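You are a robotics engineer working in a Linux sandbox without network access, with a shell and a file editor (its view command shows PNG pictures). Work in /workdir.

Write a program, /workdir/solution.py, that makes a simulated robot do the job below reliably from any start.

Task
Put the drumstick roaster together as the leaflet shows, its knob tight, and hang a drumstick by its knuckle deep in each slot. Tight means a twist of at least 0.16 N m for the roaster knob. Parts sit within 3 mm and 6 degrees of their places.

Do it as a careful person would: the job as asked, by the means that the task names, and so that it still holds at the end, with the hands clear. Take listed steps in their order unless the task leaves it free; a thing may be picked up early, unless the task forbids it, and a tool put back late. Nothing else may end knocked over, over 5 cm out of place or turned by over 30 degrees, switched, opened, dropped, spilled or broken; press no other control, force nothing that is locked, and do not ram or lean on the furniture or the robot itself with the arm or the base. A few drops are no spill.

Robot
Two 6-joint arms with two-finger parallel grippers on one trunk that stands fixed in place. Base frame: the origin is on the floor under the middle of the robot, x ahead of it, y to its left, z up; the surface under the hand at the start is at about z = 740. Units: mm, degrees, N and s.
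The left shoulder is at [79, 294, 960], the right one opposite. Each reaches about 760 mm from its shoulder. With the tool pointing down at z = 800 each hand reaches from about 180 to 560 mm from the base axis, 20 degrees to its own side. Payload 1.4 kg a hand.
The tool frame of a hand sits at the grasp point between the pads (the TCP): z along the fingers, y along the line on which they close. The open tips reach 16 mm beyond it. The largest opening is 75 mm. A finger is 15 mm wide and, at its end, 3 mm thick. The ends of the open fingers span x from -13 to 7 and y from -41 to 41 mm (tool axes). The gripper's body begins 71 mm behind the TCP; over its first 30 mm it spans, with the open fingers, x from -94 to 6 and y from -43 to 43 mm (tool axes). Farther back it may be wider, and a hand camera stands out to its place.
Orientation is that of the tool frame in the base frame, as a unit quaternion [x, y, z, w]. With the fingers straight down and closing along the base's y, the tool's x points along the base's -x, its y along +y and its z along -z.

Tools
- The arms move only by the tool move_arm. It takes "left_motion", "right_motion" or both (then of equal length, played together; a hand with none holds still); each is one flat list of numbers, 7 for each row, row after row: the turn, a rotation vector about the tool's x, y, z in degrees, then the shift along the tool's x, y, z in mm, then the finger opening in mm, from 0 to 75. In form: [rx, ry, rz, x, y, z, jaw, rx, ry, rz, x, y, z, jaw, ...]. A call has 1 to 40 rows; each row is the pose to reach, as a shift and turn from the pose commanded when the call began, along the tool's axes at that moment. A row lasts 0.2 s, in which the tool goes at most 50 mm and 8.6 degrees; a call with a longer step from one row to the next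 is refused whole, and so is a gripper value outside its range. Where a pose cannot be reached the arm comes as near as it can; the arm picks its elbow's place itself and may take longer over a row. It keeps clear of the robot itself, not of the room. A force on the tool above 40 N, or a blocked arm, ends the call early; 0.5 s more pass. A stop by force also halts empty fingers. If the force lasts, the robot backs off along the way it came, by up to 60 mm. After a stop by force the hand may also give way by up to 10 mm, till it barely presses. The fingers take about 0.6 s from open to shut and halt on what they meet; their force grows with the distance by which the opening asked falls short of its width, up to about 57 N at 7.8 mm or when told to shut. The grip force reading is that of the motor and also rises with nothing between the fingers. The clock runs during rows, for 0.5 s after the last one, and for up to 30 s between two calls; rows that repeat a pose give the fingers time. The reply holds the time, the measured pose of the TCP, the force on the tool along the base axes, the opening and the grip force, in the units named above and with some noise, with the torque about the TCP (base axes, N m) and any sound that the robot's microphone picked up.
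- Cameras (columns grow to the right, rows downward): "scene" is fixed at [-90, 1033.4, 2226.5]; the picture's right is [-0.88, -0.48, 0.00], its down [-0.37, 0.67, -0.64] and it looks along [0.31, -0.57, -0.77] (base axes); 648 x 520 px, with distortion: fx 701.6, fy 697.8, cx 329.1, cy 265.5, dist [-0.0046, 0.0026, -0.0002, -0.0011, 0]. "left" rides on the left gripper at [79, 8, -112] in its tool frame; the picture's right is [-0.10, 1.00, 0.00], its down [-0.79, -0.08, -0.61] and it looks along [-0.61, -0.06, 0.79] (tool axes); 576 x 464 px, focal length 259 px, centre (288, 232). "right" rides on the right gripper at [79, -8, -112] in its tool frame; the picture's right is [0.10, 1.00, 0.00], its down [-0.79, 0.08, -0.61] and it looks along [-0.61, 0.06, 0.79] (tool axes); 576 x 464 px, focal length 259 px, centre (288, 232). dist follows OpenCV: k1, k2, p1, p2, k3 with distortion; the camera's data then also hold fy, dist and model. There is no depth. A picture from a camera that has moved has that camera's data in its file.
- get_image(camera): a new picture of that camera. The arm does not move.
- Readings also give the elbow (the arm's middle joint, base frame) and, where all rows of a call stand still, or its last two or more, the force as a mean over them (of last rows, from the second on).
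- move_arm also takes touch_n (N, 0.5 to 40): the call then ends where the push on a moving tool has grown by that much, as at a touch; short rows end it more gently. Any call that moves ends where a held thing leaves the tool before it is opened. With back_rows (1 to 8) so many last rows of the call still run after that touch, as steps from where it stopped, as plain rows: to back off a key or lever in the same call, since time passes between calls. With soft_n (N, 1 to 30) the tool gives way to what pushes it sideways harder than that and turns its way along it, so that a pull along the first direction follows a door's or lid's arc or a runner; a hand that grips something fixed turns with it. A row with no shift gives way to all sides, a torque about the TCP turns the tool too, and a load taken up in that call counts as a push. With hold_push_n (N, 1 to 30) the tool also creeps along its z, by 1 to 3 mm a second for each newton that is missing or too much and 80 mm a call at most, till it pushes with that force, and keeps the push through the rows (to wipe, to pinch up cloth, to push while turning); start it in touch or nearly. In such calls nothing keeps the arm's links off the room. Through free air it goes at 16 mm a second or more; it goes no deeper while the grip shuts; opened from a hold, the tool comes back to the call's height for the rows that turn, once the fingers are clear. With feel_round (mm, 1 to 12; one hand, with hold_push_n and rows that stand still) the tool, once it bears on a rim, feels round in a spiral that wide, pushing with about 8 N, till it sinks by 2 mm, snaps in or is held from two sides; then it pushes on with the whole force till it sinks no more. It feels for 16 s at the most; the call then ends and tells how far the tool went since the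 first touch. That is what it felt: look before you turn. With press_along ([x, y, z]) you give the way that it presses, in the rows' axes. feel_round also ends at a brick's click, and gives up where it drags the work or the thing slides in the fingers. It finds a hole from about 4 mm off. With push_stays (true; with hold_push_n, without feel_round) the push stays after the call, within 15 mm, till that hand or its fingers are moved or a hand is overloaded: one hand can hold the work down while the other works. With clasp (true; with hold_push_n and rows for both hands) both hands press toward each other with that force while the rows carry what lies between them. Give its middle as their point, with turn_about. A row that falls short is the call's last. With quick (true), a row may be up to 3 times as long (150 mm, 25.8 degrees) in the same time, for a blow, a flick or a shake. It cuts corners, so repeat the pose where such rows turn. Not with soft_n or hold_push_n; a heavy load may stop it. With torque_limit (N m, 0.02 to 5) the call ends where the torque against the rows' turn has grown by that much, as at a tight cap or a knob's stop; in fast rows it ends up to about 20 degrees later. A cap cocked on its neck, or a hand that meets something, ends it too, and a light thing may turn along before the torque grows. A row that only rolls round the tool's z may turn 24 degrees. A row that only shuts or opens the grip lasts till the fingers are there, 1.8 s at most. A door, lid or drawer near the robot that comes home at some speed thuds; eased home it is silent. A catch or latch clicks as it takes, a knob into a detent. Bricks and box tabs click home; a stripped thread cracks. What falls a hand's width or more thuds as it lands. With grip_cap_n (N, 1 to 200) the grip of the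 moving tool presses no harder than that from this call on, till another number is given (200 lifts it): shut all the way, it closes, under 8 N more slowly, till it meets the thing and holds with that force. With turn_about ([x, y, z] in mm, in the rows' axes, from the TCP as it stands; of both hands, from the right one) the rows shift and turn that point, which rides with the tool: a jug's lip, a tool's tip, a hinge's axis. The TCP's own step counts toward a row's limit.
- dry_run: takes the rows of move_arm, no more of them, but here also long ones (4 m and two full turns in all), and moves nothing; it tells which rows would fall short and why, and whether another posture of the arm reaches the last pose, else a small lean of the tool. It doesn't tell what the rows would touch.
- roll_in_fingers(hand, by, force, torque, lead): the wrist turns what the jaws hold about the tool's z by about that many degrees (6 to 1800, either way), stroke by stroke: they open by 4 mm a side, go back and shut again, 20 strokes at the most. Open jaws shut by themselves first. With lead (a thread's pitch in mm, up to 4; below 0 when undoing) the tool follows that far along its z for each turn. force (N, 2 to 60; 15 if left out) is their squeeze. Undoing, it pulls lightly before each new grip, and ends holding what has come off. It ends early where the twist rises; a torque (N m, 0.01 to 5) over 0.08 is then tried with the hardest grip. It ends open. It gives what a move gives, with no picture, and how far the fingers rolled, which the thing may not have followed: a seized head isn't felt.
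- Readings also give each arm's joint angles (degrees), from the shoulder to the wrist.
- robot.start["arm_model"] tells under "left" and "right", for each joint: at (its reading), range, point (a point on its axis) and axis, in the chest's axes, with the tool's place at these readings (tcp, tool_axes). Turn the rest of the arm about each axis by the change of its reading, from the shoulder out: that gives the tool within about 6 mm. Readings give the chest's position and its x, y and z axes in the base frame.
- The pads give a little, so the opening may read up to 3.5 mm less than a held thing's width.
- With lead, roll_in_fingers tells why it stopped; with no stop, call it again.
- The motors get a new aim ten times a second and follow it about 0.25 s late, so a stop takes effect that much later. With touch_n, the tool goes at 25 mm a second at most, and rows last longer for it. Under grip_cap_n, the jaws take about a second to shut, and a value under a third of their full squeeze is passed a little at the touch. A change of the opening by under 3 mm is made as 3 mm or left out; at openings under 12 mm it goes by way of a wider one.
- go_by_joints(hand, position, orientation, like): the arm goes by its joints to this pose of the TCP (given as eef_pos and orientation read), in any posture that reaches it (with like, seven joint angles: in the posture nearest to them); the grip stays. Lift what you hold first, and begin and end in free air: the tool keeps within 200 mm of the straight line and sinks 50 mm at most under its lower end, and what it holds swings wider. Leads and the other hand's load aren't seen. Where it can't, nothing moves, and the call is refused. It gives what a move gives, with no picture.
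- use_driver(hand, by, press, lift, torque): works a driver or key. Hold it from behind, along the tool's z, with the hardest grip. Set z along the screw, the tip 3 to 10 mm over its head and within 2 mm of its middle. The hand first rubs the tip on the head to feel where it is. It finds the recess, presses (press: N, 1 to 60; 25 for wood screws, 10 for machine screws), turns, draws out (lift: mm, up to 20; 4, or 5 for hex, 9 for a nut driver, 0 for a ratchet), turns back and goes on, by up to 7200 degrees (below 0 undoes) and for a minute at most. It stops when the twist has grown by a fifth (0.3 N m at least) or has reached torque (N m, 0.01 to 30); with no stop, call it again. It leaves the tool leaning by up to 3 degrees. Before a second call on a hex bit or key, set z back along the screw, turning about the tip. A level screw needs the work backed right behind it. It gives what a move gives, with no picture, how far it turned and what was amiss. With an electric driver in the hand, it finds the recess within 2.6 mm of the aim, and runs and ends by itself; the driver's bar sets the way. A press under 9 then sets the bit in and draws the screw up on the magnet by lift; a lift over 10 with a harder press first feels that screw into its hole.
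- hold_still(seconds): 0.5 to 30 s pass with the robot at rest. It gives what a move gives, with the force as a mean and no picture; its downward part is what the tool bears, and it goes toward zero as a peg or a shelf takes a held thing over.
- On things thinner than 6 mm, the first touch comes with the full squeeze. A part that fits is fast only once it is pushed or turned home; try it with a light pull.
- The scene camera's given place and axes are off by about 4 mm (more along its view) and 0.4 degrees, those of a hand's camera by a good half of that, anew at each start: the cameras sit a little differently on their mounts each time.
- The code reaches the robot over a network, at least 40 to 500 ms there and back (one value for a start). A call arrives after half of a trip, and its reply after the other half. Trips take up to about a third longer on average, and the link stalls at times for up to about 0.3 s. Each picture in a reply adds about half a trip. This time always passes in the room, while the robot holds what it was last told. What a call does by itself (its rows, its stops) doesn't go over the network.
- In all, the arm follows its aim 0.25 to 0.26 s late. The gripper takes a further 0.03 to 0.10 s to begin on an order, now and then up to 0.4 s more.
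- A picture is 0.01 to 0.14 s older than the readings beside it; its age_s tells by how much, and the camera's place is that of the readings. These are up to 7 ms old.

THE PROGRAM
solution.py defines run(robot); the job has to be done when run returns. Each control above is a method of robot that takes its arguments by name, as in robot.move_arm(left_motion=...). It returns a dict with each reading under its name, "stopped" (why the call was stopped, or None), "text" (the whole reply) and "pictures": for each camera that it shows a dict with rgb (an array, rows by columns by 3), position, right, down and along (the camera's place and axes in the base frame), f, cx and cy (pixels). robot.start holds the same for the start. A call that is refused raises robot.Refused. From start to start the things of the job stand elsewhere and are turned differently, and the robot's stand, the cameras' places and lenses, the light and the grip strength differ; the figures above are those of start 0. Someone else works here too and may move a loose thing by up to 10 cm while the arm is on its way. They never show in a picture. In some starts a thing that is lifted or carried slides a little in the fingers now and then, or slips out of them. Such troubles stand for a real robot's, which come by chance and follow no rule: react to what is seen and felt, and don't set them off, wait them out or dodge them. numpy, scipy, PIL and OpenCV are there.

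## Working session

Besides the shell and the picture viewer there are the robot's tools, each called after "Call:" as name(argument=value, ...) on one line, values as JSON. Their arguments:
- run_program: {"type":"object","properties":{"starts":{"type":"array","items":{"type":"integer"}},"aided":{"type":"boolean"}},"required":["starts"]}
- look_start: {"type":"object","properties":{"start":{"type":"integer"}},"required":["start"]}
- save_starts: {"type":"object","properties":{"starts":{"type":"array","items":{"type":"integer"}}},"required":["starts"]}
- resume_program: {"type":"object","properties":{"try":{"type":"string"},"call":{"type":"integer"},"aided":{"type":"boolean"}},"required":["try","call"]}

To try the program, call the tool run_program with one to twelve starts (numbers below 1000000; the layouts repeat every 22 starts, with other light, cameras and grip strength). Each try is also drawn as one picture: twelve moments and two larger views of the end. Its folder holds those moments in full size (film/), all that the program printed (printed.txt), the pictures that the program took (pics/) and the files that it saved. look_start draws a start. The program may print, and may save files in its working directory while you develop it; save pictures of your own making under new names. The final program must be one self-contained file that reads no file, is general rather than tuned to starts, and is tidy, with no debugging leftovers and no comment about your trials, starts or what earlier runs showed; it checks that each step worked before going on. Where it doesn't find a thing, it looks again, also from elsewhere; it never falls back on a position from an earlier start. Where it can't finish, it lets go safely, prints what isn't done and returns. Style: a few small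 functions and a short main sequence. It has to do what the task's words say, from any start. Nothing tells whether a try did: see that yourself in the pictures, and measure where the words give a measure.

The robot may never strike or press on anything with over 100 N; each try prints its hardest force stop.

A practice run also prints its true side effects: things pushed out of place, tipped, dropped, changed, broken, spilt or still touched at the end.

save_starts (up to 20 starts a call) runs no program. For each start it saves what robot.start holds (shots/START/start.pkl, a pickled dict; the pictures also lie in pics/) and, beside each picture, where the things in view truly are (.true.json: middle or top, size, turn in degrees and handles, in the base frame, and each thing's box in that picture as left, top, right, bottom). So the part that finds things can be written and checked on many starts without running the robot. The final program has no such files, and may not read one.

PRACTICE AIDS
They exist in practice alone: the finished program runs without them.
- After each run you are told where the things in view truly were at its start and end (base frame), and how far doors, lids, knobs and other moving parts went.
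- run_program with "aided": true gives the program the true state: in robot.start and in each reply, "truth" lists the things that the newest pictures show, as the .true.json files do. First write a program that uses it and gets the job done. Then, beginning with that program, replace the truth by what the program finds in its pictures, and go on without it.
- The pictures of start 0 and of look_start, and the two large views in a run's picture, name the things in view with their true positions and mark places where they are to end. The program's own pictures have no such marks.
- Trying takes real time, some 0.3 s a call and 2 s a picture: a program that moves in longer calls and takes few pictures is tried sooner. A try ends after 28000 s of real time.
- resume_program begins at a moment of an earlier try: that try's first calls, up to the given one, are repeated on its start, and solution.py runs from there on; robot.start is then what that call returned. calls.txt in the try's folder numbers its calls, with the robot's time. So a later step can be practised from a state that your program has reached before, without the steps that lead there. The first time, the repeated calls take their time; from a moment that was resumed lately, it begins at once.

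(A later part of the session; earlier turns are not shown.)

```bash
cd /workdir; wc -l src/*.py dev/*.py | tail -50; cat dev/build.sh; cat src/a_base.py src/b_shapes.py src/c_parts.py
```

```text
    67 src/c_parts.py
    99 src/d_kin.py
   195 src/e_view.py
   119 src/f_fit.py
   138 src/g_arm.py
   100 src/h_cell.py
   222 src/i_find.py
    96 src/j_grip.py
    89 src/k_handle.py
    78 src/l_build.py
    80 dev/ba.py
    50 dev/ba2.py
    21 dev/dims.py
    55 dev/env.py
    43 dev/fitkin.py
    33 dev/kin.py
    42 dev/lib.py
    14 dev/ml.py
    16 dev/mont.py
    37 dev/old.py
    10 dev/sn.py
    17 dev/t1.py
     3 dev/t10.py
    15 dev/t11.py
    30 dev/t12.py
    16 dev/t13.py
    32 dev/t14.py
    12 dev/t15.py
    18 dev/t16.py
    18 dev/t17.py
    13 dev/t18.py
     9 dev/t19.py
    10 dev/t2.py
    10 dev/t20.py
    12 dev/t21.py
    15 dev/t22.py
     6 dev/t23.py
    13 dev/t24.py
     7 dev/t3.py
    17 dev/t4.py
    26 dev/t5.py
    12 dev/t6.py
    15 dev/t7.py
    32 dev/t8.py
     5 dev/t9.py
    13 dev/tab.py
    80 dev/tail.py
     5 dev/x1.py
    18 dev/x2.py
  2364 total
#!/bin/bash
# build.sh experiment.py : source parts + dev tail + experiment
cd /workdir; cat src/*.py dev/tail.py $1 > solution.py; python -m py_compile solution.py && wc -l solution.py
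"""Put the drumstick roaster together and hang a drumstick in each of its slots.

The arms first calibrate themselves on their own pictures. Parts are then found
by fitting their shapes to the edges in the pictures of the hand cameras.
Units: mm, degrees, N. A pose is a 4 x 4 matrix in the base frame.
"""
import contextlib
import functools
import itertools

import cv2
import numpy as np
from scipy.linalg import block_diag
from scipy.ndimage import gaussian_filter1d, maximum_filter
from scipy.sparse import coo_matrix
from scipy.sparse.csgraph import connected_components, dijkstra
from scipy.spatial import ConvexHull
from scipy.spatial.transform import Rotation

TABLE = 740.0
UP = np.array([0.0, 0.0, 1.0])
RAD = np.pi / 180
CROSS = np.cross(np.eye(3), np.eye(3)[:, None]).reshape(3, 9)
norm = np.linalg.norm


class Trouble(Exception):
    """A step did not work."""


# ---------------------------------------------------------------- geometry

def turn(vector):
    """The matrices of rotation vectors."""
    cross = cross_matrix(np.asarray(vector, float) * RAD)
    angle = norm(vector, axis=-1)[..., None, None] / 180
    return np.eye(3) + np.sinc(angle) * cross + 0.5 * np.sinc(angle / 2) ** 2 * cross @ cross


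def spin(angle):
    return turn(np.multiply.outer(angle, UP))


def turn_vector(matrix):
    return Rotation.from_matrix(matrix[..., :3, :3]).as_rotvec() / RAD


def pose(place=(0, 0, 0), axes=np.eye(3)):
    matrix = np.zeros(np.broadcast_shapes(np.shape(place)[:-1], np.shape(axes)[:-2]) + (4, 4))
    matrix[..., :3, :3], matrix[..., :3, 3], matrix[..., 3, 3] = axes, place, 1
    return matrix


def inverse(matrix):
    return np.linalg.inv(matrix)


def apply(matrix, points):
    shift = matrix[..., None, :3, 3] if matrix.ndim > 2 else matrix[:3, 3]
    return np.asarray(points, float) @ matrix[..., :3, :3].swapaxes(-1, -2) + shift


def moved(matrix, shift=(0, 0, 0), rotation=(0, 0, 0)):
    """The pose shifted, and turned about its own origin, along the base axes."""
    return pose(matrix[..., :3, 3] + shift, turn(rotation) @ matrix[..., :3, :3])


def difference(first, second):
    """The shift and turn that `moved` needs to bring the first pose to the second."""
    return np.r_[second[:3, 3] - first[:3, 3], turn_vector(second[:3, :3] @ first[:3, :3].T)]


def between(first, second, shares):
    """The poses at these shares of the straight way from one pose to another."""
    steps = np.multiply.outer(shares, difference(first, second))
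    return moved(first, steps[..., :3], steps[..., 3:])


def unit(vectors):
    return vectors / np.maximum(norm(vectors, axis=-1, keepdims=True), 1e-9)


def heading(vector):
    return np.arctan2(vector[1], vector[0]) / RAD


def level(angle):
    """The level unit vector with this heading."""
    angle = np.asarray(angle) * RAD
    return np.stack([np.cos(angle), np.sin(angle), 0 * angle], -1)


def wrap(angle, period=360):
    return (angle + period / 2) % period - period / 2


def tilt(matrix):
    return np.arccos(np.clip(matrix[2, 2], -1, 1)) / RAD


def aim(pitch, yaw, roll=0):
    """Tool axes: fingers down, raised by `pitch` toward the heading `yaw`, rolled about them."""
    return spin(yaw) @ turn(np.multiply.outer(180 - pitch, (0, 1, 0))) @ spin(roll)


def cross_matrix(vectors):
    return (vectors @ CROSS).reshape(vectors.shape + (3,))


# ---------------------------------------------------------------- shapes

class Outline:
    """A closed polygon with a table of signed distances."""
    CELL = 0.25

    def __init__(self, corners):
        self.corners = np.array(corners, float)
        self.low = self.corners.min(0) - 12
        self.last = ((self.corners.max(0) + 12 - self.low) / self.CELL).astype(int)
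        mask = np.zeros(self.last[::-1] + 1, np.uint8)
        cv2.fillPoly(mask, [np.int32((self.corners - self.low) / self.CELL * 16)], 1, shift=4)
        outside, inside = (cv2.distanceTransform(m, cv2.DIST_L2, 0) for m in (1 - mask, mask))
        self.table = (outside - np.maximum(inside - 1, 0)) * self.CELL
        self.sides = np.roll(self.corners, -1, 0) - self.corners
        self.sharp = (unit(self.sides) * unit(np.roll(self.sides, 1, 0))).sum(1) < 0.85

    def distance(self, flat):
        cells = (flat - self.low) / self.CELL
        near = np.clip(cells, 0, self.last)
        index = (near + 0.5).astype(int)
        value, beyond = self.table[index[:, 1], index[:, 0]], norm(cells - near, axis=1) * self.CELL
        return np.where(beyond > 0, np.hypot(value, beyond), value)


def line_samples(start, end, spacing):
    count = max(1, round(norm(end - start) / spacing))
    points = start + np.outer((np.arange(count) + 0.5) / count, end - start)
    return np.hstack([points, np.tile(unit(end - start), (count, 1))])


class Turned(Outline):
    """A solid of revolution about z; its outline is given as (radius, z)."""

    def solid_distance(self, points):
        return self.distance(np.c_[np.hypot(points[:, 0], points[:, 1]), points[:, 2]])

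    def edges(self, eye, spacing):
        """Rows of point and direction: the rims, and the outline as seen from the eye."""
        for (radius, z), sharp, *sides in zip(self.corners, self.sharp, np.roll(self.sides, 1, 0), self.sides):
            out = level(np.linspace(0, 360, max(10, int(6.3 * radius / spacing)), endpoint=False))
            before, after = (side[1] * (out @ eye - radius) - side[0] * (eye[2] - z) for side in sides)
            out = out[(sharp | (before * after < 0)) & (radius > 0)]
            yield np.hstack([radius * out + z * UP, out[:, [1, 0, 2]] * (-1, 1, 0)])
        for start, side in zip(self.corners, self.sides):
            if abs(side[1]) < 1.5 or min(start[0], start[0] + side[0]) <= 0:
                continue
            cosine = (start[0] + (eye[2] - start[1]) * side[0] / side[1]) / max(norm(eye[:2]), 1e-6)
            for sign in (-1, 1) if abs(cosine) < 1 else ():
                out = level(heading(eye) + sign * np.arccos(cosine) / RAD)
                yield line_samples(*(r * out + z * UP for r, z in (start, start + side)), spacing)


class Prism(Outline):
    """An outline in x and y, drawn out between two heights."""

    def __init__(self, corners, bottom, top):
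        super().__init__(corners)
        self.bottom, self.top = bottom, top

    def solid_distance(self, points):
        flat = self.distance(points[:, :2])
        high = np.maximum(self.bottom - points[:, 2], points[:, 2] - self.top)
        return np.where((flat > 0) & (high > 0), np.hypot(flat, high), np.maximum(flat, high))

    def edges(self, eye, spacing):
        for start, side, sharp in zip(self.corners, self.sides, self.sharp):
            for z in (self.bottom, self.top):
                yield line_samples(np.r_[start, z], np.r_[start + side, z], spacing)
            if sharp and self.top - self.bottom > 6:
                yield line_samples(np.r_[start, self.bottom], np.r_[start, self.top], spacing)


class Frame(Prism):
    """Four walls round a square or oblong hole."""

    def __init__(self, outer, inner, bottom, top, ratio=1):
        super().__init__(square(outer, outer * ratio), bottom, top)
        self.hole = Prism(square(inner, inner * ratio), bottom, top)

    def distance(self, flat):
        return np.maximum(super().distance(flat), -self.hole.distance(flat))

    def edges(self, eye, spacing):
        yield from super().edges(eye, spacing)
        yield from self.hole.edges(eye, spacing)


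class Hull:
    """The convex hull of some corners; `lines` pairs the corners that edges join."""

    def __init__(self, corners, lines=()):
        self.corners, self.lines = np.array(corners, float), lines
        self.planes = np.unique(ConvexHull(self.corners).equations.round(4), axis=0)

    def solid_distance(self, points):
        return (points @ self.planes[:, :3].T + self.planes[:, 3]).max(1)

    def edges(self, eye, spacing):
        for first, second in self.lines:
            yield line_samples(self.corners[first], self.corners[second], spacing)


def square(size, depth=None, x=0):
    return np.array([(-1, -1), (1, -1), (1, 1), (-1, 1)]) * (size / 2, (depth or size) / 2) + (x, 0)


def block(low, high):
    return Hull(list(itertools.product(*zip(low, high))))


class Shape:
    """The solids of one thing, within a cylinder of this radius between two heights."""

    def __init__(self, name, radius, height, *solids, bottom=0, mass=0):
        self.name, self.radius, self.height, self.solids, self.mass = name, radius, height, solids, mass
        self.middle, self.templates = UP * (height + bottom) / 2, {}
        self.reach = np.hypot(radius, (height - bottom) / 2)

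    def distance(self, points):
        return np.min([solid.solid_distance(points) for solid in self.solids], axis=0)

    def skin(self):
        """Points all over the surface."""
        eyes = 1e4 * level(np.arange(0, 360, 45))
        points = np.vstack([e[:, :3] for eye in eyes for solid in self.solids for e in solid.edges(eye, 6)])
        return points[np.unique(np.floor(points / 7), axis=0, return_index=True)[1]]


class Body:
    """A shape at a pose."""

    def __init__(self, shape, where):
        self.shape, self.pose = shape, where
        self.support, self.shown, self.doubt = 0, 0, np.eye(6)

    @property
    def place(self):
        return self.pose[:3, 3]

    @property
    def middle(self):
        return apply(self.pose, self.shape.middle)

    def distance(self, points):
        return self.shape.distance((points - self.place) @ self.pose[:3, :3])

    def edges(self, eye, spacing):
        local = apply(inverse(self.pose), eye)
        rows = np.vstack([e for solid in self.shape.solids for e in solid.edges(local, spacing)])
        return apply(self.pose, rows[:, :3]), rows[:, 3:] @ self.pose[:3, :3].T


def in_sight(points, eye, bodies):
    """Which points the eye sees past the bodies."""
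    length = norm(eye - points, axis=1)
    rays, seen = unit(eye - points), np.ones(len(points), bool)
    for body in bodies:
        along = ((body.middle - points) * rays).sum(1)
        aside = norm(points + rays * np.clip(along, 0, length)[:, None] - body.middle, axis=1)
        live = np.flatnonzero(seen & (aside < body.shape.reach))
        gone = np.maximum(along[live] - body.shape.reach, 0.8)
        while len(live):
            gap = body.distance(points[live] + rays[live] * gone[:, None])
            seen[live[gap < -0.3]] = False
            gone = gone + np.maximum(gap, np.minimum(0.6 + 0.05 * gone, 2))
            more = (gap >= -0.3) & (gone < np.minimum(along[live] + body.shape.reach, length[live]))
            live, gone = live[more], gone[more]
    return seen


# ---------------------------------------------------------------- the things of the job

SLOTS = 8


def wheel_outline():
    half = [(59.7, 7.5), (81.3, 7.5), (86.2, 11.8), (84.1, 22.5)]
    slot = [(x, -y) for x, y in half[::-1]] + half + [87 * level(22.5)[:2]]
    return np.vstack([np.array(slot) @ turn(UP * 45 * k)[:2, :2].T for k in range(8)])


PAN = Shape("roaster pan", 130, 36,
            Turned([(-9, 0), (98, 0), (105, 20), (100, 20), (93, 4), (-9, 4)]),
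            Prism(square(24, 42, 116), 14, 19), Prism(square(24, 42, -116), 14, 19), Frame(27.2, 19.2, 4, 35))
POST = Shape("roaster post", 17, 181, Prism(square(14.85), 0, 164.2),
             Turned([(-9, 28.2), (17, 28.2), (17, 32), (-9, 32)]),
             Turned([(-9, 160), (3.4, 160), (3.4, 181), (-9, 181)]), mass=0.27)
CUP = Shape("smoke cup", 28, 32, Turned(
    [(11.5, 0), (28, 0), (28, 32), (24.9, 32), (24.9, 4), (14.9, 4), (14.9, 23.5), (11.5, 23.5)]), mass=0.12)
LID = Shape("smoke cup lid", 29, 21, Turned(
    [(11.5, 0), (24.6, 0), (24.6, 6.5), (29, 6.5), (29, 9), (17, 9), (17, 21), (11.5, 21)]), mass=0.06)
TUBE = Shape("spacer tube", 15.5, 70, Turned([(11.55, 0), (15.45, 0), (15.45, 70), (11.55, 70)]), mass=0.1)
WHEEL = Shape("slotted wheel", 87, 18, Prism(wheel_outline(), 0, 4), Frame(31.7, 16.3, 4, 18), mass=0.45)
KNOB = Shape("roaster knob", 19, 26, Turned(
    [(-9, 0), (12.7, 0), (12.7, 8.2), (18.6, 8.2), (18.7, 20), (14.5, 23.2), (9, 25.3), (4, 26), (-9, 26)]), mass=0.02)
DRUMSTICK = Shape("drumstick", 22.5, 122, Turned(
    [(-9, 0), (4, 0.3), (12, 3), (17.2, 9), (21, 18), (22.3, 28), (22.3, 38), (19.3, 52), (14, 66), (8.9, 78), (6.7, 86),
     (6, 100), (6.9, 102.2), (9.8, 105), (11.6, 108.4), (11.9, 112), (10.8, 115.8), (8.5, 118.8), (5, 121), (-9, 122)]), mass=0.1)
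HOLDER = Shape("post holder", 64, 38, Prism(square(90), 0, 8), Frame(42.7, 19.5, 8, 38))
REST = Shape("wheel rest", 57, 12, Prism(square(80), 0, 12))
TRAY = Shape("tray", 209, 12, Frame(300, 290, 0, 12, 290 / 300))
LEAFLET = Shape("leaflet", 225, 260, Hull(
    [(x, y, z) for y in (-200, 200) for x, z in ((-98, 0), (58, 260), (100, 0))], [(0, 1), (3, 4), (0, 3), (1, 4)]))
TRUNK = Body(Shape("trunk", 600, 900, block((-200, -500, 0), (150, 500, 170)), block((-200, -130, 0), (120, 130, 900))),
             pose(TABLE * UP))

# Cuts through a finger from its tip back: z, its thickness, and the x of its edge away from the camera.
FINGER = np.array([(14.1, 2.2, -6.8), (-0.4, 5.3, -17.9), (-15.9, 8.6, -28.5), (-34, 16.9, -39.2), (-51.4, 23.7, -52), (-66, 24, -85)])


def finger_corners(side, opening, cuts=FINGER):
    """For each cut: the finger's corners on its pad, then those on its back."""
    return np.array([[(x, side * (opening / 2 + y), z) for y in (0, thick) for x in (6.45, far)] for z, thick, far in cuts])


def gripper(opening):
    fingers = [finger_corners(side, opening) for side in (1, -1)]
    return Shape("gripper", 130, 16, *[Hull(f[:3].reshape(-1, 3), [(2, 10), (1, 5), (5, 9)]) for f in fingers],
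                 *[Hull(f[2:5].reshape(-1, 3), [(2, 6), (6, 10), (1, 5)]) for f in fingers],
                 *[Hull(f[4:].reshape(-1, 3)) for f in fingers],
                 block((-94, -50, -101), (9, 50, -60)), block((-80, -45, -200), (0, 45, -101)), bottom=-200)


def hand_balls(opening):
    """Rows of centre and radius that outline the hand with its camera, in the tool's frame."""
    heights = np.r_[15.5, 10:-70:-9]
    cuts = np.c_[heights, *[np.interp(-heights, -FINGER[:, 0], FINGER[:, k]) for k in (1, 2)]]
    corners = np.array([finger_corners(side, opening, cuts) for side in (1, -1)]).reshape(-1, 2, 3)
    fingers = np.linspace(corners[:, 0], corners[:, 1], 4).reshape(-1, 3)
    rail = np.array(list(itertools.product(np.linspace(-86, -2, 6), np.linspace(-40, 40, 5), (-75, -93), [8])))
    rest = [(-44, 0, -125, 36), (-44, 0, -165, 36), (85, 0, -120, 23), (15, 0, -135, 14), (35, 0, -130, 14), (55, 0, -125, 14)]
    return np.vstack([np.c_[fingers, np.zeros(len(fingers))], rail, rest])


COARSE_HAND = np.array([(-5, 0, -12, 52), (-42, 0, -75, 75), (-44, 0, -150, 45), (75, 0, -120, 35), (20, 0, -130, 20)])
```

```bash
cd /workdir; cat src/d_kin.py src/e_view.py src/f_fit.py
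```

```text
# ---------------------------------------------------------------- kinematics

# From each joint to the next and on to the TCP, with the upper arm upright and the rest stretched ahead.
LINKS = np.array([(20, 0, 0), (0, 0, 264), (245, 0, 60), (74, 0, 0), (0, 0, 0), (166.3, 0, -44)])
JOINT_AXES = [2, 1, 1, 1, 2, 0]
TOOL_AXES = np.array([(0, 0, 1), (0, 1, 0), (-1, 0, 0)])
LIMITS = np.array([(-120, 120), (-88, 118), (-69, 85), (-88, 88), (-88, 88), (-118, 118)])
LINK_MASSES = np.array([1.4, 1.0, 0.45, 0.4, 0.65])
# What makes an arm differ from its readings, as (mean, spread): the joints' zeros, their
# give per N m, their play under gravity, and the shift and turn of the camera on its mount.
ARM_ERRORS = np.array([(0, 1.5), (0, 0.5), (0, 0.5), (0, 2.5), (0, 2), (0, 3),
                       (0, 0.001), (0.05, 0.02), (0.05, 0.03), (0.45, 0.3), (0.7, 0.4), (0.5, 0.1),
                       (0, 0.001), (0, 0.02), (0, 0.02), (0.1, 0.05), (0.1, 0.1), (0.25, 0.15),
                       (0, 1.9), (0, 1.9), (0, 1.9), (0, 0.2), (0, 0.2), (0, 0.2)])
SWING_PLAY = 0.13


def picture_pose(picture):
    axes = np.c_[picture["right"], picture["down"], picture["along"]]
    return pose(picture["position"], Rotation.from_matrix(axes).as_matrix())


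def read_pose(reply, side):
    return pose(reply[side + "_eef_pos"], Rotation.from_quat(reply[side + "_orientation"]).as_matrix())


def joint_room(angles):
    """How far the joints are from the nearest limit; below zero where the pose is out of reach."""
    return np.minimum(angles - LIMITS[:, 0], LIMITS[:, 1] - angles).min(-1)


class Chain:
    """An arm's joints: where its readings put the tool, and where the tool truly is."""

    def __init__(self, start, side):
        chest = pose(start["chest position"], np.array(start["chest axes"]).T)
        first, second = apply(chest, start["arm_model"][side]["point"][:2])
        self.base = np.r_[first[:2], second[2]]
        self.mount = inverse(read_pose(start, side)) @ picture_pose(start["pictures"][side])
        self.errors, self.spreads = ARM_ERRORS.T.copy()
        self.expected, self.frame = self.errors.copy(), np.eye(4)

    def forward(self, angles):
        """The tool's pose, and a point and the direction of each joint's axis."""
        axes, points, directions = np.eye(3), [self.base + 0 * angles[..., :3]], []
        for k, (link, axis) in enumerate(zip(LINKS, JOINT_AXES)):
            axes = axes @ turn(angles[..., k, None] * np.eye(3)[axis])
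            directions.append(axes[..., axis])
            points.append(points[-1] + axes @ link)
        points, directions = np.stack(points, -2), np.stack(directions, -2) @ self.frame[:3, :3].T
        return self.frame @ pose(points[..., 6, :], axes @ TOOL_AXES), apply(self.frame, points[..., :6, :]), directions

    def as_read(self, angles):
        return inverse(self.frame) @ self.forward(angles)[0]

    def from_read(self, tool):
        return self.solve(self.frame @ tool)

    def solve(self, tool):
        """The joint angles for poses of the tool; beyond their limits where it is out of reach."""
        tool = inverse(self.frame) @ tool
        axes = tool[..., :3, :3] @ TOOL_AXES.T
        wrist = tool[..., :3, 3] - axes @ LINKS[5] - self.base
        swing = np.arctan2(wrist[..., 1], wrist[..., 0])
        rest = turn(-swing[..., None] / RAD * UP) @ axes
        pitch = np.arctan2(-rest[..., 2, 0], rest[..., 0, 0])
        out = np.hypot(wrist[..., 0], wrist[..., 1]) - LINKS[0, 0] - LINKS[3, 0] * np.cos(pitch)
        up = wrist[..., 2] + LINKS[3, 0] * np.sin(pitch)
        upper, fore = norm(LINKS[1:3], axis=1)
        cosine = (out ** 2 + up ** 2 - upper ** 2 - fore ** 2) / (2 * upper * fore)
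        fold = np.arccos(np.clip(cosine, -1, 1))
        shoulder = np.arctan2(out, up) - np.arctan2(fore * np.sin(fold), upper + fore * np.cos(fold))
        elbow = fold - np.arctan2(LINKS[2, 0], LINKS[2, 2])
        return np.stack([swing, shoulder, elbow, pitch - shoulder - elbow, np.arcsin(np.clip(rest[..., 1, 0], -1, 1)),
                         np.arctan2(-rest[..., 1, 2], rest[..., 1, 1])], -1) / RAD

    def slopes(self, angles, point):
        """How a point on the tool shifts, and the tool turns, with each joint."""
        _, points, axes = self.forward(angles)
        return np.hstack([np.cross(axes, point - points) * RAD, axes]).T

    def error_terms(self, angles, load):
        """What each joint's zero, give and play get multiplied by, with `load` kg in the hand."""
        tool, points, axes = self.forward(angles)
        centres = [points[1:3].mean(0), points[2:4].mean(0), points[4], apply(tool, (-44, 0, -131))]
        centres, masses = np.array(centres + [apply(tool, (-40, 0, -80)), tool[:3, 3]]), np.r_[LINK_MASSES, load]
        carried = np.triu(np.ones((6, 6)), -1) * masses
        moments = carried @ centres - carried.sum(1)[:, None] * points
        torques = (np.cross(moments, -UP) * axes).sum(1) * 9.81e-3
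        return np.array([np.ones(6), torques, np.tanh(torques / 0.05)])

    def bend(self, angles, load):
        """By how much the true joint angles exceed the read ones."""
        return (self.errors[:18].reshape(3, 6) * self.error_terms(angles, load)).sum(0)

    def camera(self, tool):
        return tool @ self.mount @ pose(self.errors[18:21], turn(self.errors[21:]))


# ---------------------------------------------------------------- pictures

TINTS = np.float32([(1, 0), (-1, -1), (0, 1)])


class View:
    """A hand camera's picture and the pose that it was taken from."""

    def __init__(self, picture, chain, angles, swing, opening, load=0):
        self.rgb, self.focal = picture["rgb"], picture["f"]
        self.centre = np.array([picture["cx"], picture["cy"]]) - 0.5
        self.chain, self.angles, self.load, self.gripper = chain, angles, load, gripper(opening)
        self.slack = np.r_[-SWING_PLAY * swing, np.zeros(5)]
        self.spread = VIEW_SPREAD
        self.from_readings()

    def from_readings(self):
        self.true_angles = self.angles + self.chain.bend(self.angles, self.load) + self.slack
        self.pose = self.chain.camera(self.chain.forward(self.true_angles)[0])

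    @property
    def eye(self):
        return self.pose[:3, 3]

    @property
    def hand(self):
        return Body(self.gripper, self.pose @ inverse(self.chain.camera(np.eye(4))))

    def project(self, points):
        local = (points - self.eye) @ self.pose[:3, :3]
        return local[..., :2] / np.maximum(local[..., 2:], 1e-3) * self.focal + self.centre

    def rays(self, pixels):
        return unit(np.c_[(pixels - self.centre) / self.focal, np.ones(len(pixels))]) @ self.pose[:3, :3].T

    def slopes(self, points):
        """How the points' pixels change as the points move."""
        local = (points - self.eye) @ self.pose[:3, :3]
        flat = np.concatenate([np.tile(np.eye(2), (len(local), 1, 1)), -local[:, :2, None] / local[:, 2:, None]], 2)
        return flat @ self.pose[:3, :3].T * (self.focal / local[:, 2, None, None])

    def inside(self, pixels, margin=3):
        return ((pixels > margin) & (pixels < np.array(self.rgb.shape[1::-1]) - 1 - margin)).all(-1)

    def free_mask(self):
        """The pixels that the hand doesn't cover."""
        mask, hand = np.ones(self.rgb.shape[:2], np.uint8), self.hand
        for solid in hand.shape.solids:
            corners = apply(hand.pose, np.maximum(solid.corners, (-999, -999, -140)))
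            cv2.fillConvexPoly(mask, cv2.convexHull(np.int32(np.clip(self.project(corners), -4000, 4000))), 0)
        return cv2.erode(mask, np.ones((9, 9)), borderValue=0)

    def logs(self):
        return cv2.GaussianBlur(np.log(self.rgb.astype(np.float32) + 14), (0, 0), 0.6)

    def table_tint(self):
        tints = self.logs[::2, ::2] @ TINTS
        green = (tints < -0.1).all(2) & (abs(tints[..., 0] - tints[..., 1]) < 0.25)
        return np.float32(np.median(tints[green], axis=0) if green.sum() > 500 else (-0.3, -0.3))

    def tints(self, logs):
        """The redness and blueness of colours, as compared with the green table."""
        return np.moveaxis(logs @ TINTS - self.table_tint, -1, 0)

    def field(self):
        """For each pixel: its edge's strength along the doubled direction, whether it is free, stands out, and is meat."""
        channels = self.logs @ np.float32([(1 / 3, 0.35, 0.2), (1 / 3, -0.35, 0.2), (1 / 3, 0, -0.4)])
        dx, dy = (cv2.Sobel(channels, cv2.CV_32F, k, 1 - k, scale=1 / 8) for k in (1, 0))
        xx, yy, xy = (cv2.GaussianBlur((a * b).sum(2), (0, 0), 1.2) for a, b in ((dx, dx), (dy, dy), (dx, dy)))
        free, power = self.free_mask(), xx + yy + 0.025 ** 2
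        red, blue = self.tints(cv2.GaussianBlur(self.logs, (0, 0), 1))
        odd = cv2.dilate(np.uint8((red > 0.15) | (power > 0.04 ** 2)), np.ones((7, 7)))
        meat = (red > 0.45) & (red - blue > 0.4)
        return np.float32(np.dstack([(xx - yy) / power, 2 * xy / power, 1 + 0 * xx, odd, meat]) * free[..., None])


def lookup(image, pixels):
    """The image's values at pixels of any layout."""
    flat = np.float32(pixels).reshape(-1, 2)
    padded = np.resize(flat, (len(flat) // 1024 + 1, 1024, 2))
    values = cv2.remap(image, padded, None, cv2.INTER_LINEAR, borderMode=cv2.BORDER_REPLICATE)
    return values.reshape(-1, *image.shape[2:])[:len(flat)].reshape(pixels.shape[:-1] + image.shape[2:])


def twist_slopes(slopes, arms):
    """Slopes by a point's shift, widened to slopes by a shift and turn about a centre `arms` away."""
    return np.concatenate([slopes, -slopes @ cross_matrix(arms) * RAD], -1)


# ---------------------------------------------------------------- self-calibration

def find_features(view):
    sift = cv2.SIFT_create(contrastThreshold=0.012, enable_precise_upscale=True)
    keys, words = sift.detectAndCompute(cv2.cvtColor(view.rgb, cv2.COLOR_RGB2GRAY), view.free_mask())
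    pixels = np.array([key.pt for key in keys]).reshape(-1, 2)
    words = np.zeros((0, 128), np.float32) if words is None else words
    return pixels, np.sqrt(words / words.sum(1, keepdims=True)), np.array([key.size for key in keys])


def match_features(views, features, tolerance):
    """Index pairs of features that look alike and whose rays pass within the tolerance (radians)."""
    firsts = np.cumsum([0] + [len(f[0]) for f in features])
    for i, j in itertools.combinations(range(len(views)), 2):
        if norm(views[i].eye - views[j].eye) < 15 or min(len(features[k][0]) for k in (i, j)) < 10:
            continue
        rays, others = (views[k].rays(features[k][0]) for k in (i, j))
        apart = abs(unit(np.cross(rays, views[j].eye - views[i].eye)) @ others.T)
        alike = features[i][1] @ features[j][1].T * (apart < max(tolerance, 0.03))
        rows, best = np.arange(len(rays)), alike.argmax(1)
        second, first = np.partition(alike, -2, axis=1)[:, -2:].T
        good = (alike.argmax(0)[best] == rows) & (1 - first < 0.55 * (1 - second)) & (first > 0.9)
        rows = rows[good & (apart[rows, best] < tolerance)]
        if tolerance > 0.03 and len(rows) > 10:
            flat = [(features[k][0][r] - views[k].centre) / views[k].focal for k, r in ((i, rows), (j, best[rows]))]
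            agree = cv2.findEssentialMat(*flat, np.eye(3), cv2.RANSAC, 0.999, 1 / views[i].focal)[1]
            rows = rows[:0] if agree is None else rows[agree.ravel() > 0]
        if len(rows) > 10:
            yield np.c_[firsts[i] + rows, firsts[j] + best[rows]]


def find_landmarks(views, features, tolerance):
    """Points seen in several views: their places, and view, point, pixel and spread of each sighting."""
    pairs = np.vstack([np.zeros((0, 2), int), *match_features(views, features, tolerance)])
    view = np.repeat(np.arange(len(views)), [len(f[0]) for f in features])
    pixels, sizes = (np.concatenate([f[k] for f in features]) for k in (0, 2))
    point = connected_components(coo_matrix((np.ones(len(pairs)), pairs.T), (len(view),) * 2), False)[1]
    eyes = np.array([v.eye for v in views])[view]
    rays = np.vstack([v.rays(f[0]) for v, f in zip(views, features)])
    across = np.eye(3) - rays[:, :, None] * rays[:, None]
    places = np.linalg.solve(sum_by(point, across) + 1e-9 * np.eye(3), sum_by(point, across @ eyes[:, :, None]))[..., 0]
    depth = ((places[point] - eyes) * rays).sum(1)
    astray = (depth < 150) | (norm(unit(places[point] - eyes) - rays, axis=1) > 2 * tolerance)
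    good = (np.bincount(point) >= 3) & (np.bincount(point, astray) == 0)
    keep = good[point]
    return places[good], view[keep], np.cumsum(good)[point[keep]] - 1, pixels[keep], 0.2 + 0.04 * sizes[keep]


def sum_by(index, values, count=None):
    sums = np.zeros((count or index.max() + 1,) + values.shape[1:])
    np.add.at(sums, index, values)
    return sums


def camera_slopes(view):
    """How the camera shifts and turns with each of the arm's errors."""
    by_joint = view.chain.slopes(view.true_angles, view.eye)
    terms = view.chain.error_terms(view.angles, view.load)
    return np.hstack([by_joint * term for term in terms] + [block_diag(*[view.pose[:3, :3]] * 2)])


def adjust(views, chains, landmarks, blur):
    """Bundle adjustment of the arms' errors, a small own error of each view, and the landmarks."""
    places, view, point, pixels, spread = landmarks
    count, size = len(views), len(ARM_ERRORS)
    spreads = np.concatenate([chain.spreads for chain in chains] + [view.spread for view in views])
    own = np.zeros((count, 6))
    for step in range(10):
        gaps, slopes = np.zeros((len(view), 2, 1)), np.zeros((len(view), 2, 6))
        mixing = np.hstack([np.zeros((6 * count, size * len(chains))), np.eye(6 * count)])
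        for k, v in enumerate(views):
            v.from_readings()
            v.pose, seen, first = moved(v.pose, own[k, :3], own[k, 3:]), places[point[view == k]], size * chains.index(v.chain)
            gaps[view == k, :, 0] = v.project(seen) - pixels[view == k]
            slopes[view == k] = -twist_slopes(v.slopes(seen), seen - v.eye)
            mixing[6 * k:6 * k + 6, first:first + size] = camera_slopes(v)
        scale = 2 * spread + blur * 0.5 ** step
        weighted = slopes.transpose(0, 2, 1) / (spread ** 2 * (1 + (gaps ** 2).sum((1, 2)) / scale ** 2))[:, None, None]
        blocks, pulls = weighted @ slopes, weighted @ gaps
        loose = np.linalg.inv(sum_by(point, blocks[:, :3, :3]) + 1e-7 * np.eye(3))
        links = sum_by(point * count + view, -blocks[:, :, :3], len(places) * count).reshape(len(places), -1, 3)
        point_pulls = sum_by(point, -pulls[:, :3])
        stiff = block_diag(*sum_by(view, blocks, count)) - np.tensordot(links @ loose, links, ([0, 2], [0, 2]))
        pull = sum_by(view, pulls, count).ravel() - (links @ loose @ point_pulls).sum(0).ravel()
        state = np.concatenate([chain.errors - chain.expected for chain in chains] + [own.ravel()])
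        change = -np.linalg.solve(mixing.T @ stiff @ mixing + np.diag(spreads ** -2.0), mixing.T @ pull + state / spreads ** 2)
        places -= (loose @ (point_pulls + (mixing @ change @ links)[..., None]))[..., 0]
        own += change[size * len(chains):].reshape(-1, 6)
        for k, chain in enumerate(chains):
            chain.errors += change[size * k:size * k + size]


def calibrate(views):
    """Work out the arms' errors from overlapping pictures; gives the landmarks."""
    features, chains = [find_features(view) for view in views], list(dict.fromkeys(v.chain for v in views))
    for tolerance in (0.15, 0.02, 0.006):
        landmarks = find_landmarks(views, features, tolerance)
        if len(landmarks[0]) < 30:
            break
        adjust(views, chains, landmarks, 100 * tolerance)
    return landmarks[0]


# ---------------------------------------------------------------- fitting shapes to pictures

VIEW_SPREAD = np.repeat([0.5, 0.1], 3)
WARMTH = np.array([0.85, 0, -0.6])
DICE = np.random.default_rng(1)


class Trace:
    """The edges that a view should show of a body, and the contrast found across each."""
    STEP = 0.5

    def __init__(self, view, body, scenery, reach):
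        points, directions = body.edges(view.eye, max(1.5, 3 * norm(view.eye - body.middle) / view.focal))
        keep = view.inside(view.project(points))
        if body.shape.name != "fingers":
            keep[keep] = in_sight(points[keep], view.eye, [body, view.hand] + [b for b in scenery if b is not body])
        self.view, self.points = view, points[keep]
        self.pixels, slopes = view.project(self.points), view.slopes(self.points)
        along = unit((slopes @ directions[keep, :, None])[..., 0])
        self.normals = along[:, ::-1] * (1, -1)
        across = self.normals[:, None] @ slopes
        self.by_body = twist_slopes(across, self.points - body.place)[:, 0]
        self.by_view = -twist_slopes(across, self.points - view.eye)[:, 0]
        self.offsets = np.arange(-reach, reach + 0.1, self.STEP)
        wider = np.arange(-reach - 0.5, reach + 0.6, self.STEP)[:, None]
        strip = self.pixels[:, None] + wider * self.normals[:, None]
        colours = sum(lookup(view.logs, strip + shift * along[:, None]) for shift in (-1.3, 0, 1.3)) / 3
        change = colours[:, 2:] - colours[:, :-2]
        if body.shape is DRUMSTICK:
            inward = np.subtract(*(body.distance(self.points + k * unit(across[:, 0])) for k in (-1.5, 1.5)))
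            self.contrast = np.maximum(change @ WARMTH * np.sign(inward)[:, None], 0)
        else:
            off_table = maximum_filter(view.tints(colours[:, 1:-1])[0], (1, 9)) if len(colours) else 0
            self.contrast = np.hypot(change.mean(2), 0.7 * change.std(2)) * np.clip(off_table / 0.1 - 0.4, 0.1, 1)
        self.strength = self.contrast ** 2 / (self.contrast ** 2 + 0.035 ** 2)

    def nearest(self, expected, width):
        """The offset and the strength of the best edge near each expected offset."""
        inner, rows = self.contrast[:, 1:-1], np.arange(len(self.contrast))
        peaks = (inner >= self.contrast[:, :-2]) & (inner > self.contrast[:, 2:])
        worth = peaks * np.sqrt(inner) * np.exp(-0.5 * ((self.offsets[1:-1] - expected[:, None]) / width) ** 2)
        best = worth.argmax(1) + 1
        before, top, after = (self.contrast[rows, best + k] for k in (-1, 0, 1))
        fine = np.clip((after - before) / np.maximum(4 * top - 2 * (before + after), 1e-6), -0.5, 0.5)
        return self.offsets[best] + fine * self.STEP, self.strength[rows, best] * peaks.any(1)

    def support(self):
        """For each point, how well an edge in the picture bears it out."""
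        offset, strength = self.nearest(np.zeros(len(self.points)), 1)
        return strength * np.exp(-0.5 * (offset / 0.7) ** 2)


def search(body, views, scenery, spread):
    """Move the body, within the spread (a 6 x 6 root), to where its edges meet the most contrast."""
    nearest = min(norm(v.eye - body.middle) / v.focal for v in views)
    wander = norm(spread[:3], 2) + norm(spread[3:], 2) * RAD * body.shape.reach
    traces = [Trace(v, body, scenery, int(np.clip(2.5 * wander / nearest, 4, 40))) for v in views]
    slopes = np.vstack([t.by_body for t in traces]) @ spread / Trace.STEP
    if len(slopes) < 10:
        return
    some = DICE.permutation(len(slopes))[:400]
    strength, slopes = np.vstack([np.sqrt(t.strength * np.minimum(t.contrast / 0.15, 1)) for t in traces])[some], slopes[some]
    width, size = strength.shape[1], max(np.median(norm(slopes, axis=1)), 1)
    tries = np.vstack([np.zeros(6), DICE.normal(size=(3000, 6)) * 1.2])
    for blur in np.geomspace(max(size / 4, 1.5), 1, 5):
        table = gaussian_filter1d(strength, blur) - 0.7 * gaussian_filter1d(strength, 4 * blur + 4)
        table[:, [0, -1]] = 0
        index = np.clip(np.float32(tries) @ np.float32(slopes.T) + width / 2, 0, width - 1).astype(np.int32)
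        scores = table.ravel()[index + np.arange(len(slopes)) * width].mean(1) - 0.002 * (tries ** 2).sum(1)
        best = tries[np.argsort(-scores)[:30]]
        shape = np.linalg.cholesky(np.linalg.inv(slopes.T @ slopes / len(slopes) / blur ** 2 + 4 * np.eye(6)))
        tries = np.vstack([best, np.repeat(best, 40, 0) + 0.6 * DICE.normal(size=(1200, 6)) @ shape.T])
    change = spread @ best[0]
    body.pose = moved(body.pose, change[:3], change[3:])


def refine(bodies, views, scenery, priors):
    """Fit the bodies, and a small own error of each view, to the edges nearest to them."""
    origins, count = [v.pose for v in views], len(bodies)
    things, means = [*bodies, *views], [mean for mean, _ in priors] + origins
    trust = block_diag(*[np.linalg.inv(root @ root.T) for _, root in priors], *[np.diag(v.spread ** -2.0) for v in views])
    for widths in ((2, 1.6, 1.3), (1.2, 1, 0.9, 0.8)):
        traces, slopes = [], []
        for (i, body), (j, view) in itertools.product(enumerate(bodies), enumerate(views, count)):
            traces.append(Trace(view, body, scenery + bodies, 5))
            slopes.append(np.zeros((len(traces[-1].points), 6 * len(things))))
            slopes[-1][:, 6 * i:6 * i + 6], slopes[-1][:, 6 * j:6 * j + 6] = traces[-1].by_body, traces[-1].by_view
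        state = np.concatenate([difference(mean, thing.pose) for mean, thing in zip(means, things)])
        change, stacked = np.zeros(len(state)), np.vstack(slopes)
        for width in widths:
            offsets, strengths = np.hstack([t.nearest(s @ change, width) for t, s in zip(traces, slopes)])
            weights = strengths / (1 + ((offsets - stacked @ change) / (0.5 * width)) ** 2) ** 2
            stiffness = stacked.T * weights @ stacked + trust
            change = np.linalg.solve(stiffness, stacked.T * weights @ offsets - trust @ state)
        for thing, step in zip(things, change.reshape(-1, 6)):
            thing.pose = moved(thing.pose, step[:3], step[3:])
    doubt = np.linalg.inv(stiffness)
    for i, body in enumerate(bodies):
        support = np.concatenate([Trace(v, body, scenery + bodies, 3).support() for v in views])
        body.support, body.shown = support.sum() / (len(support) + 10), len(support)
        body.doubt = doubt[6 * i:6 * i + 6, 6 * i:6 * i + 6]
    for view, origin in zip(views, origins):
        view.fitted, view.pose = view.pose, origin


def calibrate_mount(views):
    """Work out where a camera sits on its hand, from the fingers in its pictures."""
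    chain, shifts = views[0].chain, []
    for view in views:
        hand, root = view.hand, np.diag([1.9, 1.9, 1.9, 0.1, 0.1, 0.1])
        fingers = Body(Shape("fingers", 60, 16, *hand.shape.solids[:4], bottom=-50), hand.pose)
        search(fingers, [view], [], root)
        refine([fingers], [view], [], [(hand.pose, root)])
        seen = inverse(fingers.pose) @ view.fitted
        shifts.append((inverse(chain.mount) @ seen)[:3, 3])
    chain.errors[18:21] = chain.expected[18:21] = np.median(shifts, axis=0)
    chain.spreads[18:21] = 0.4
```

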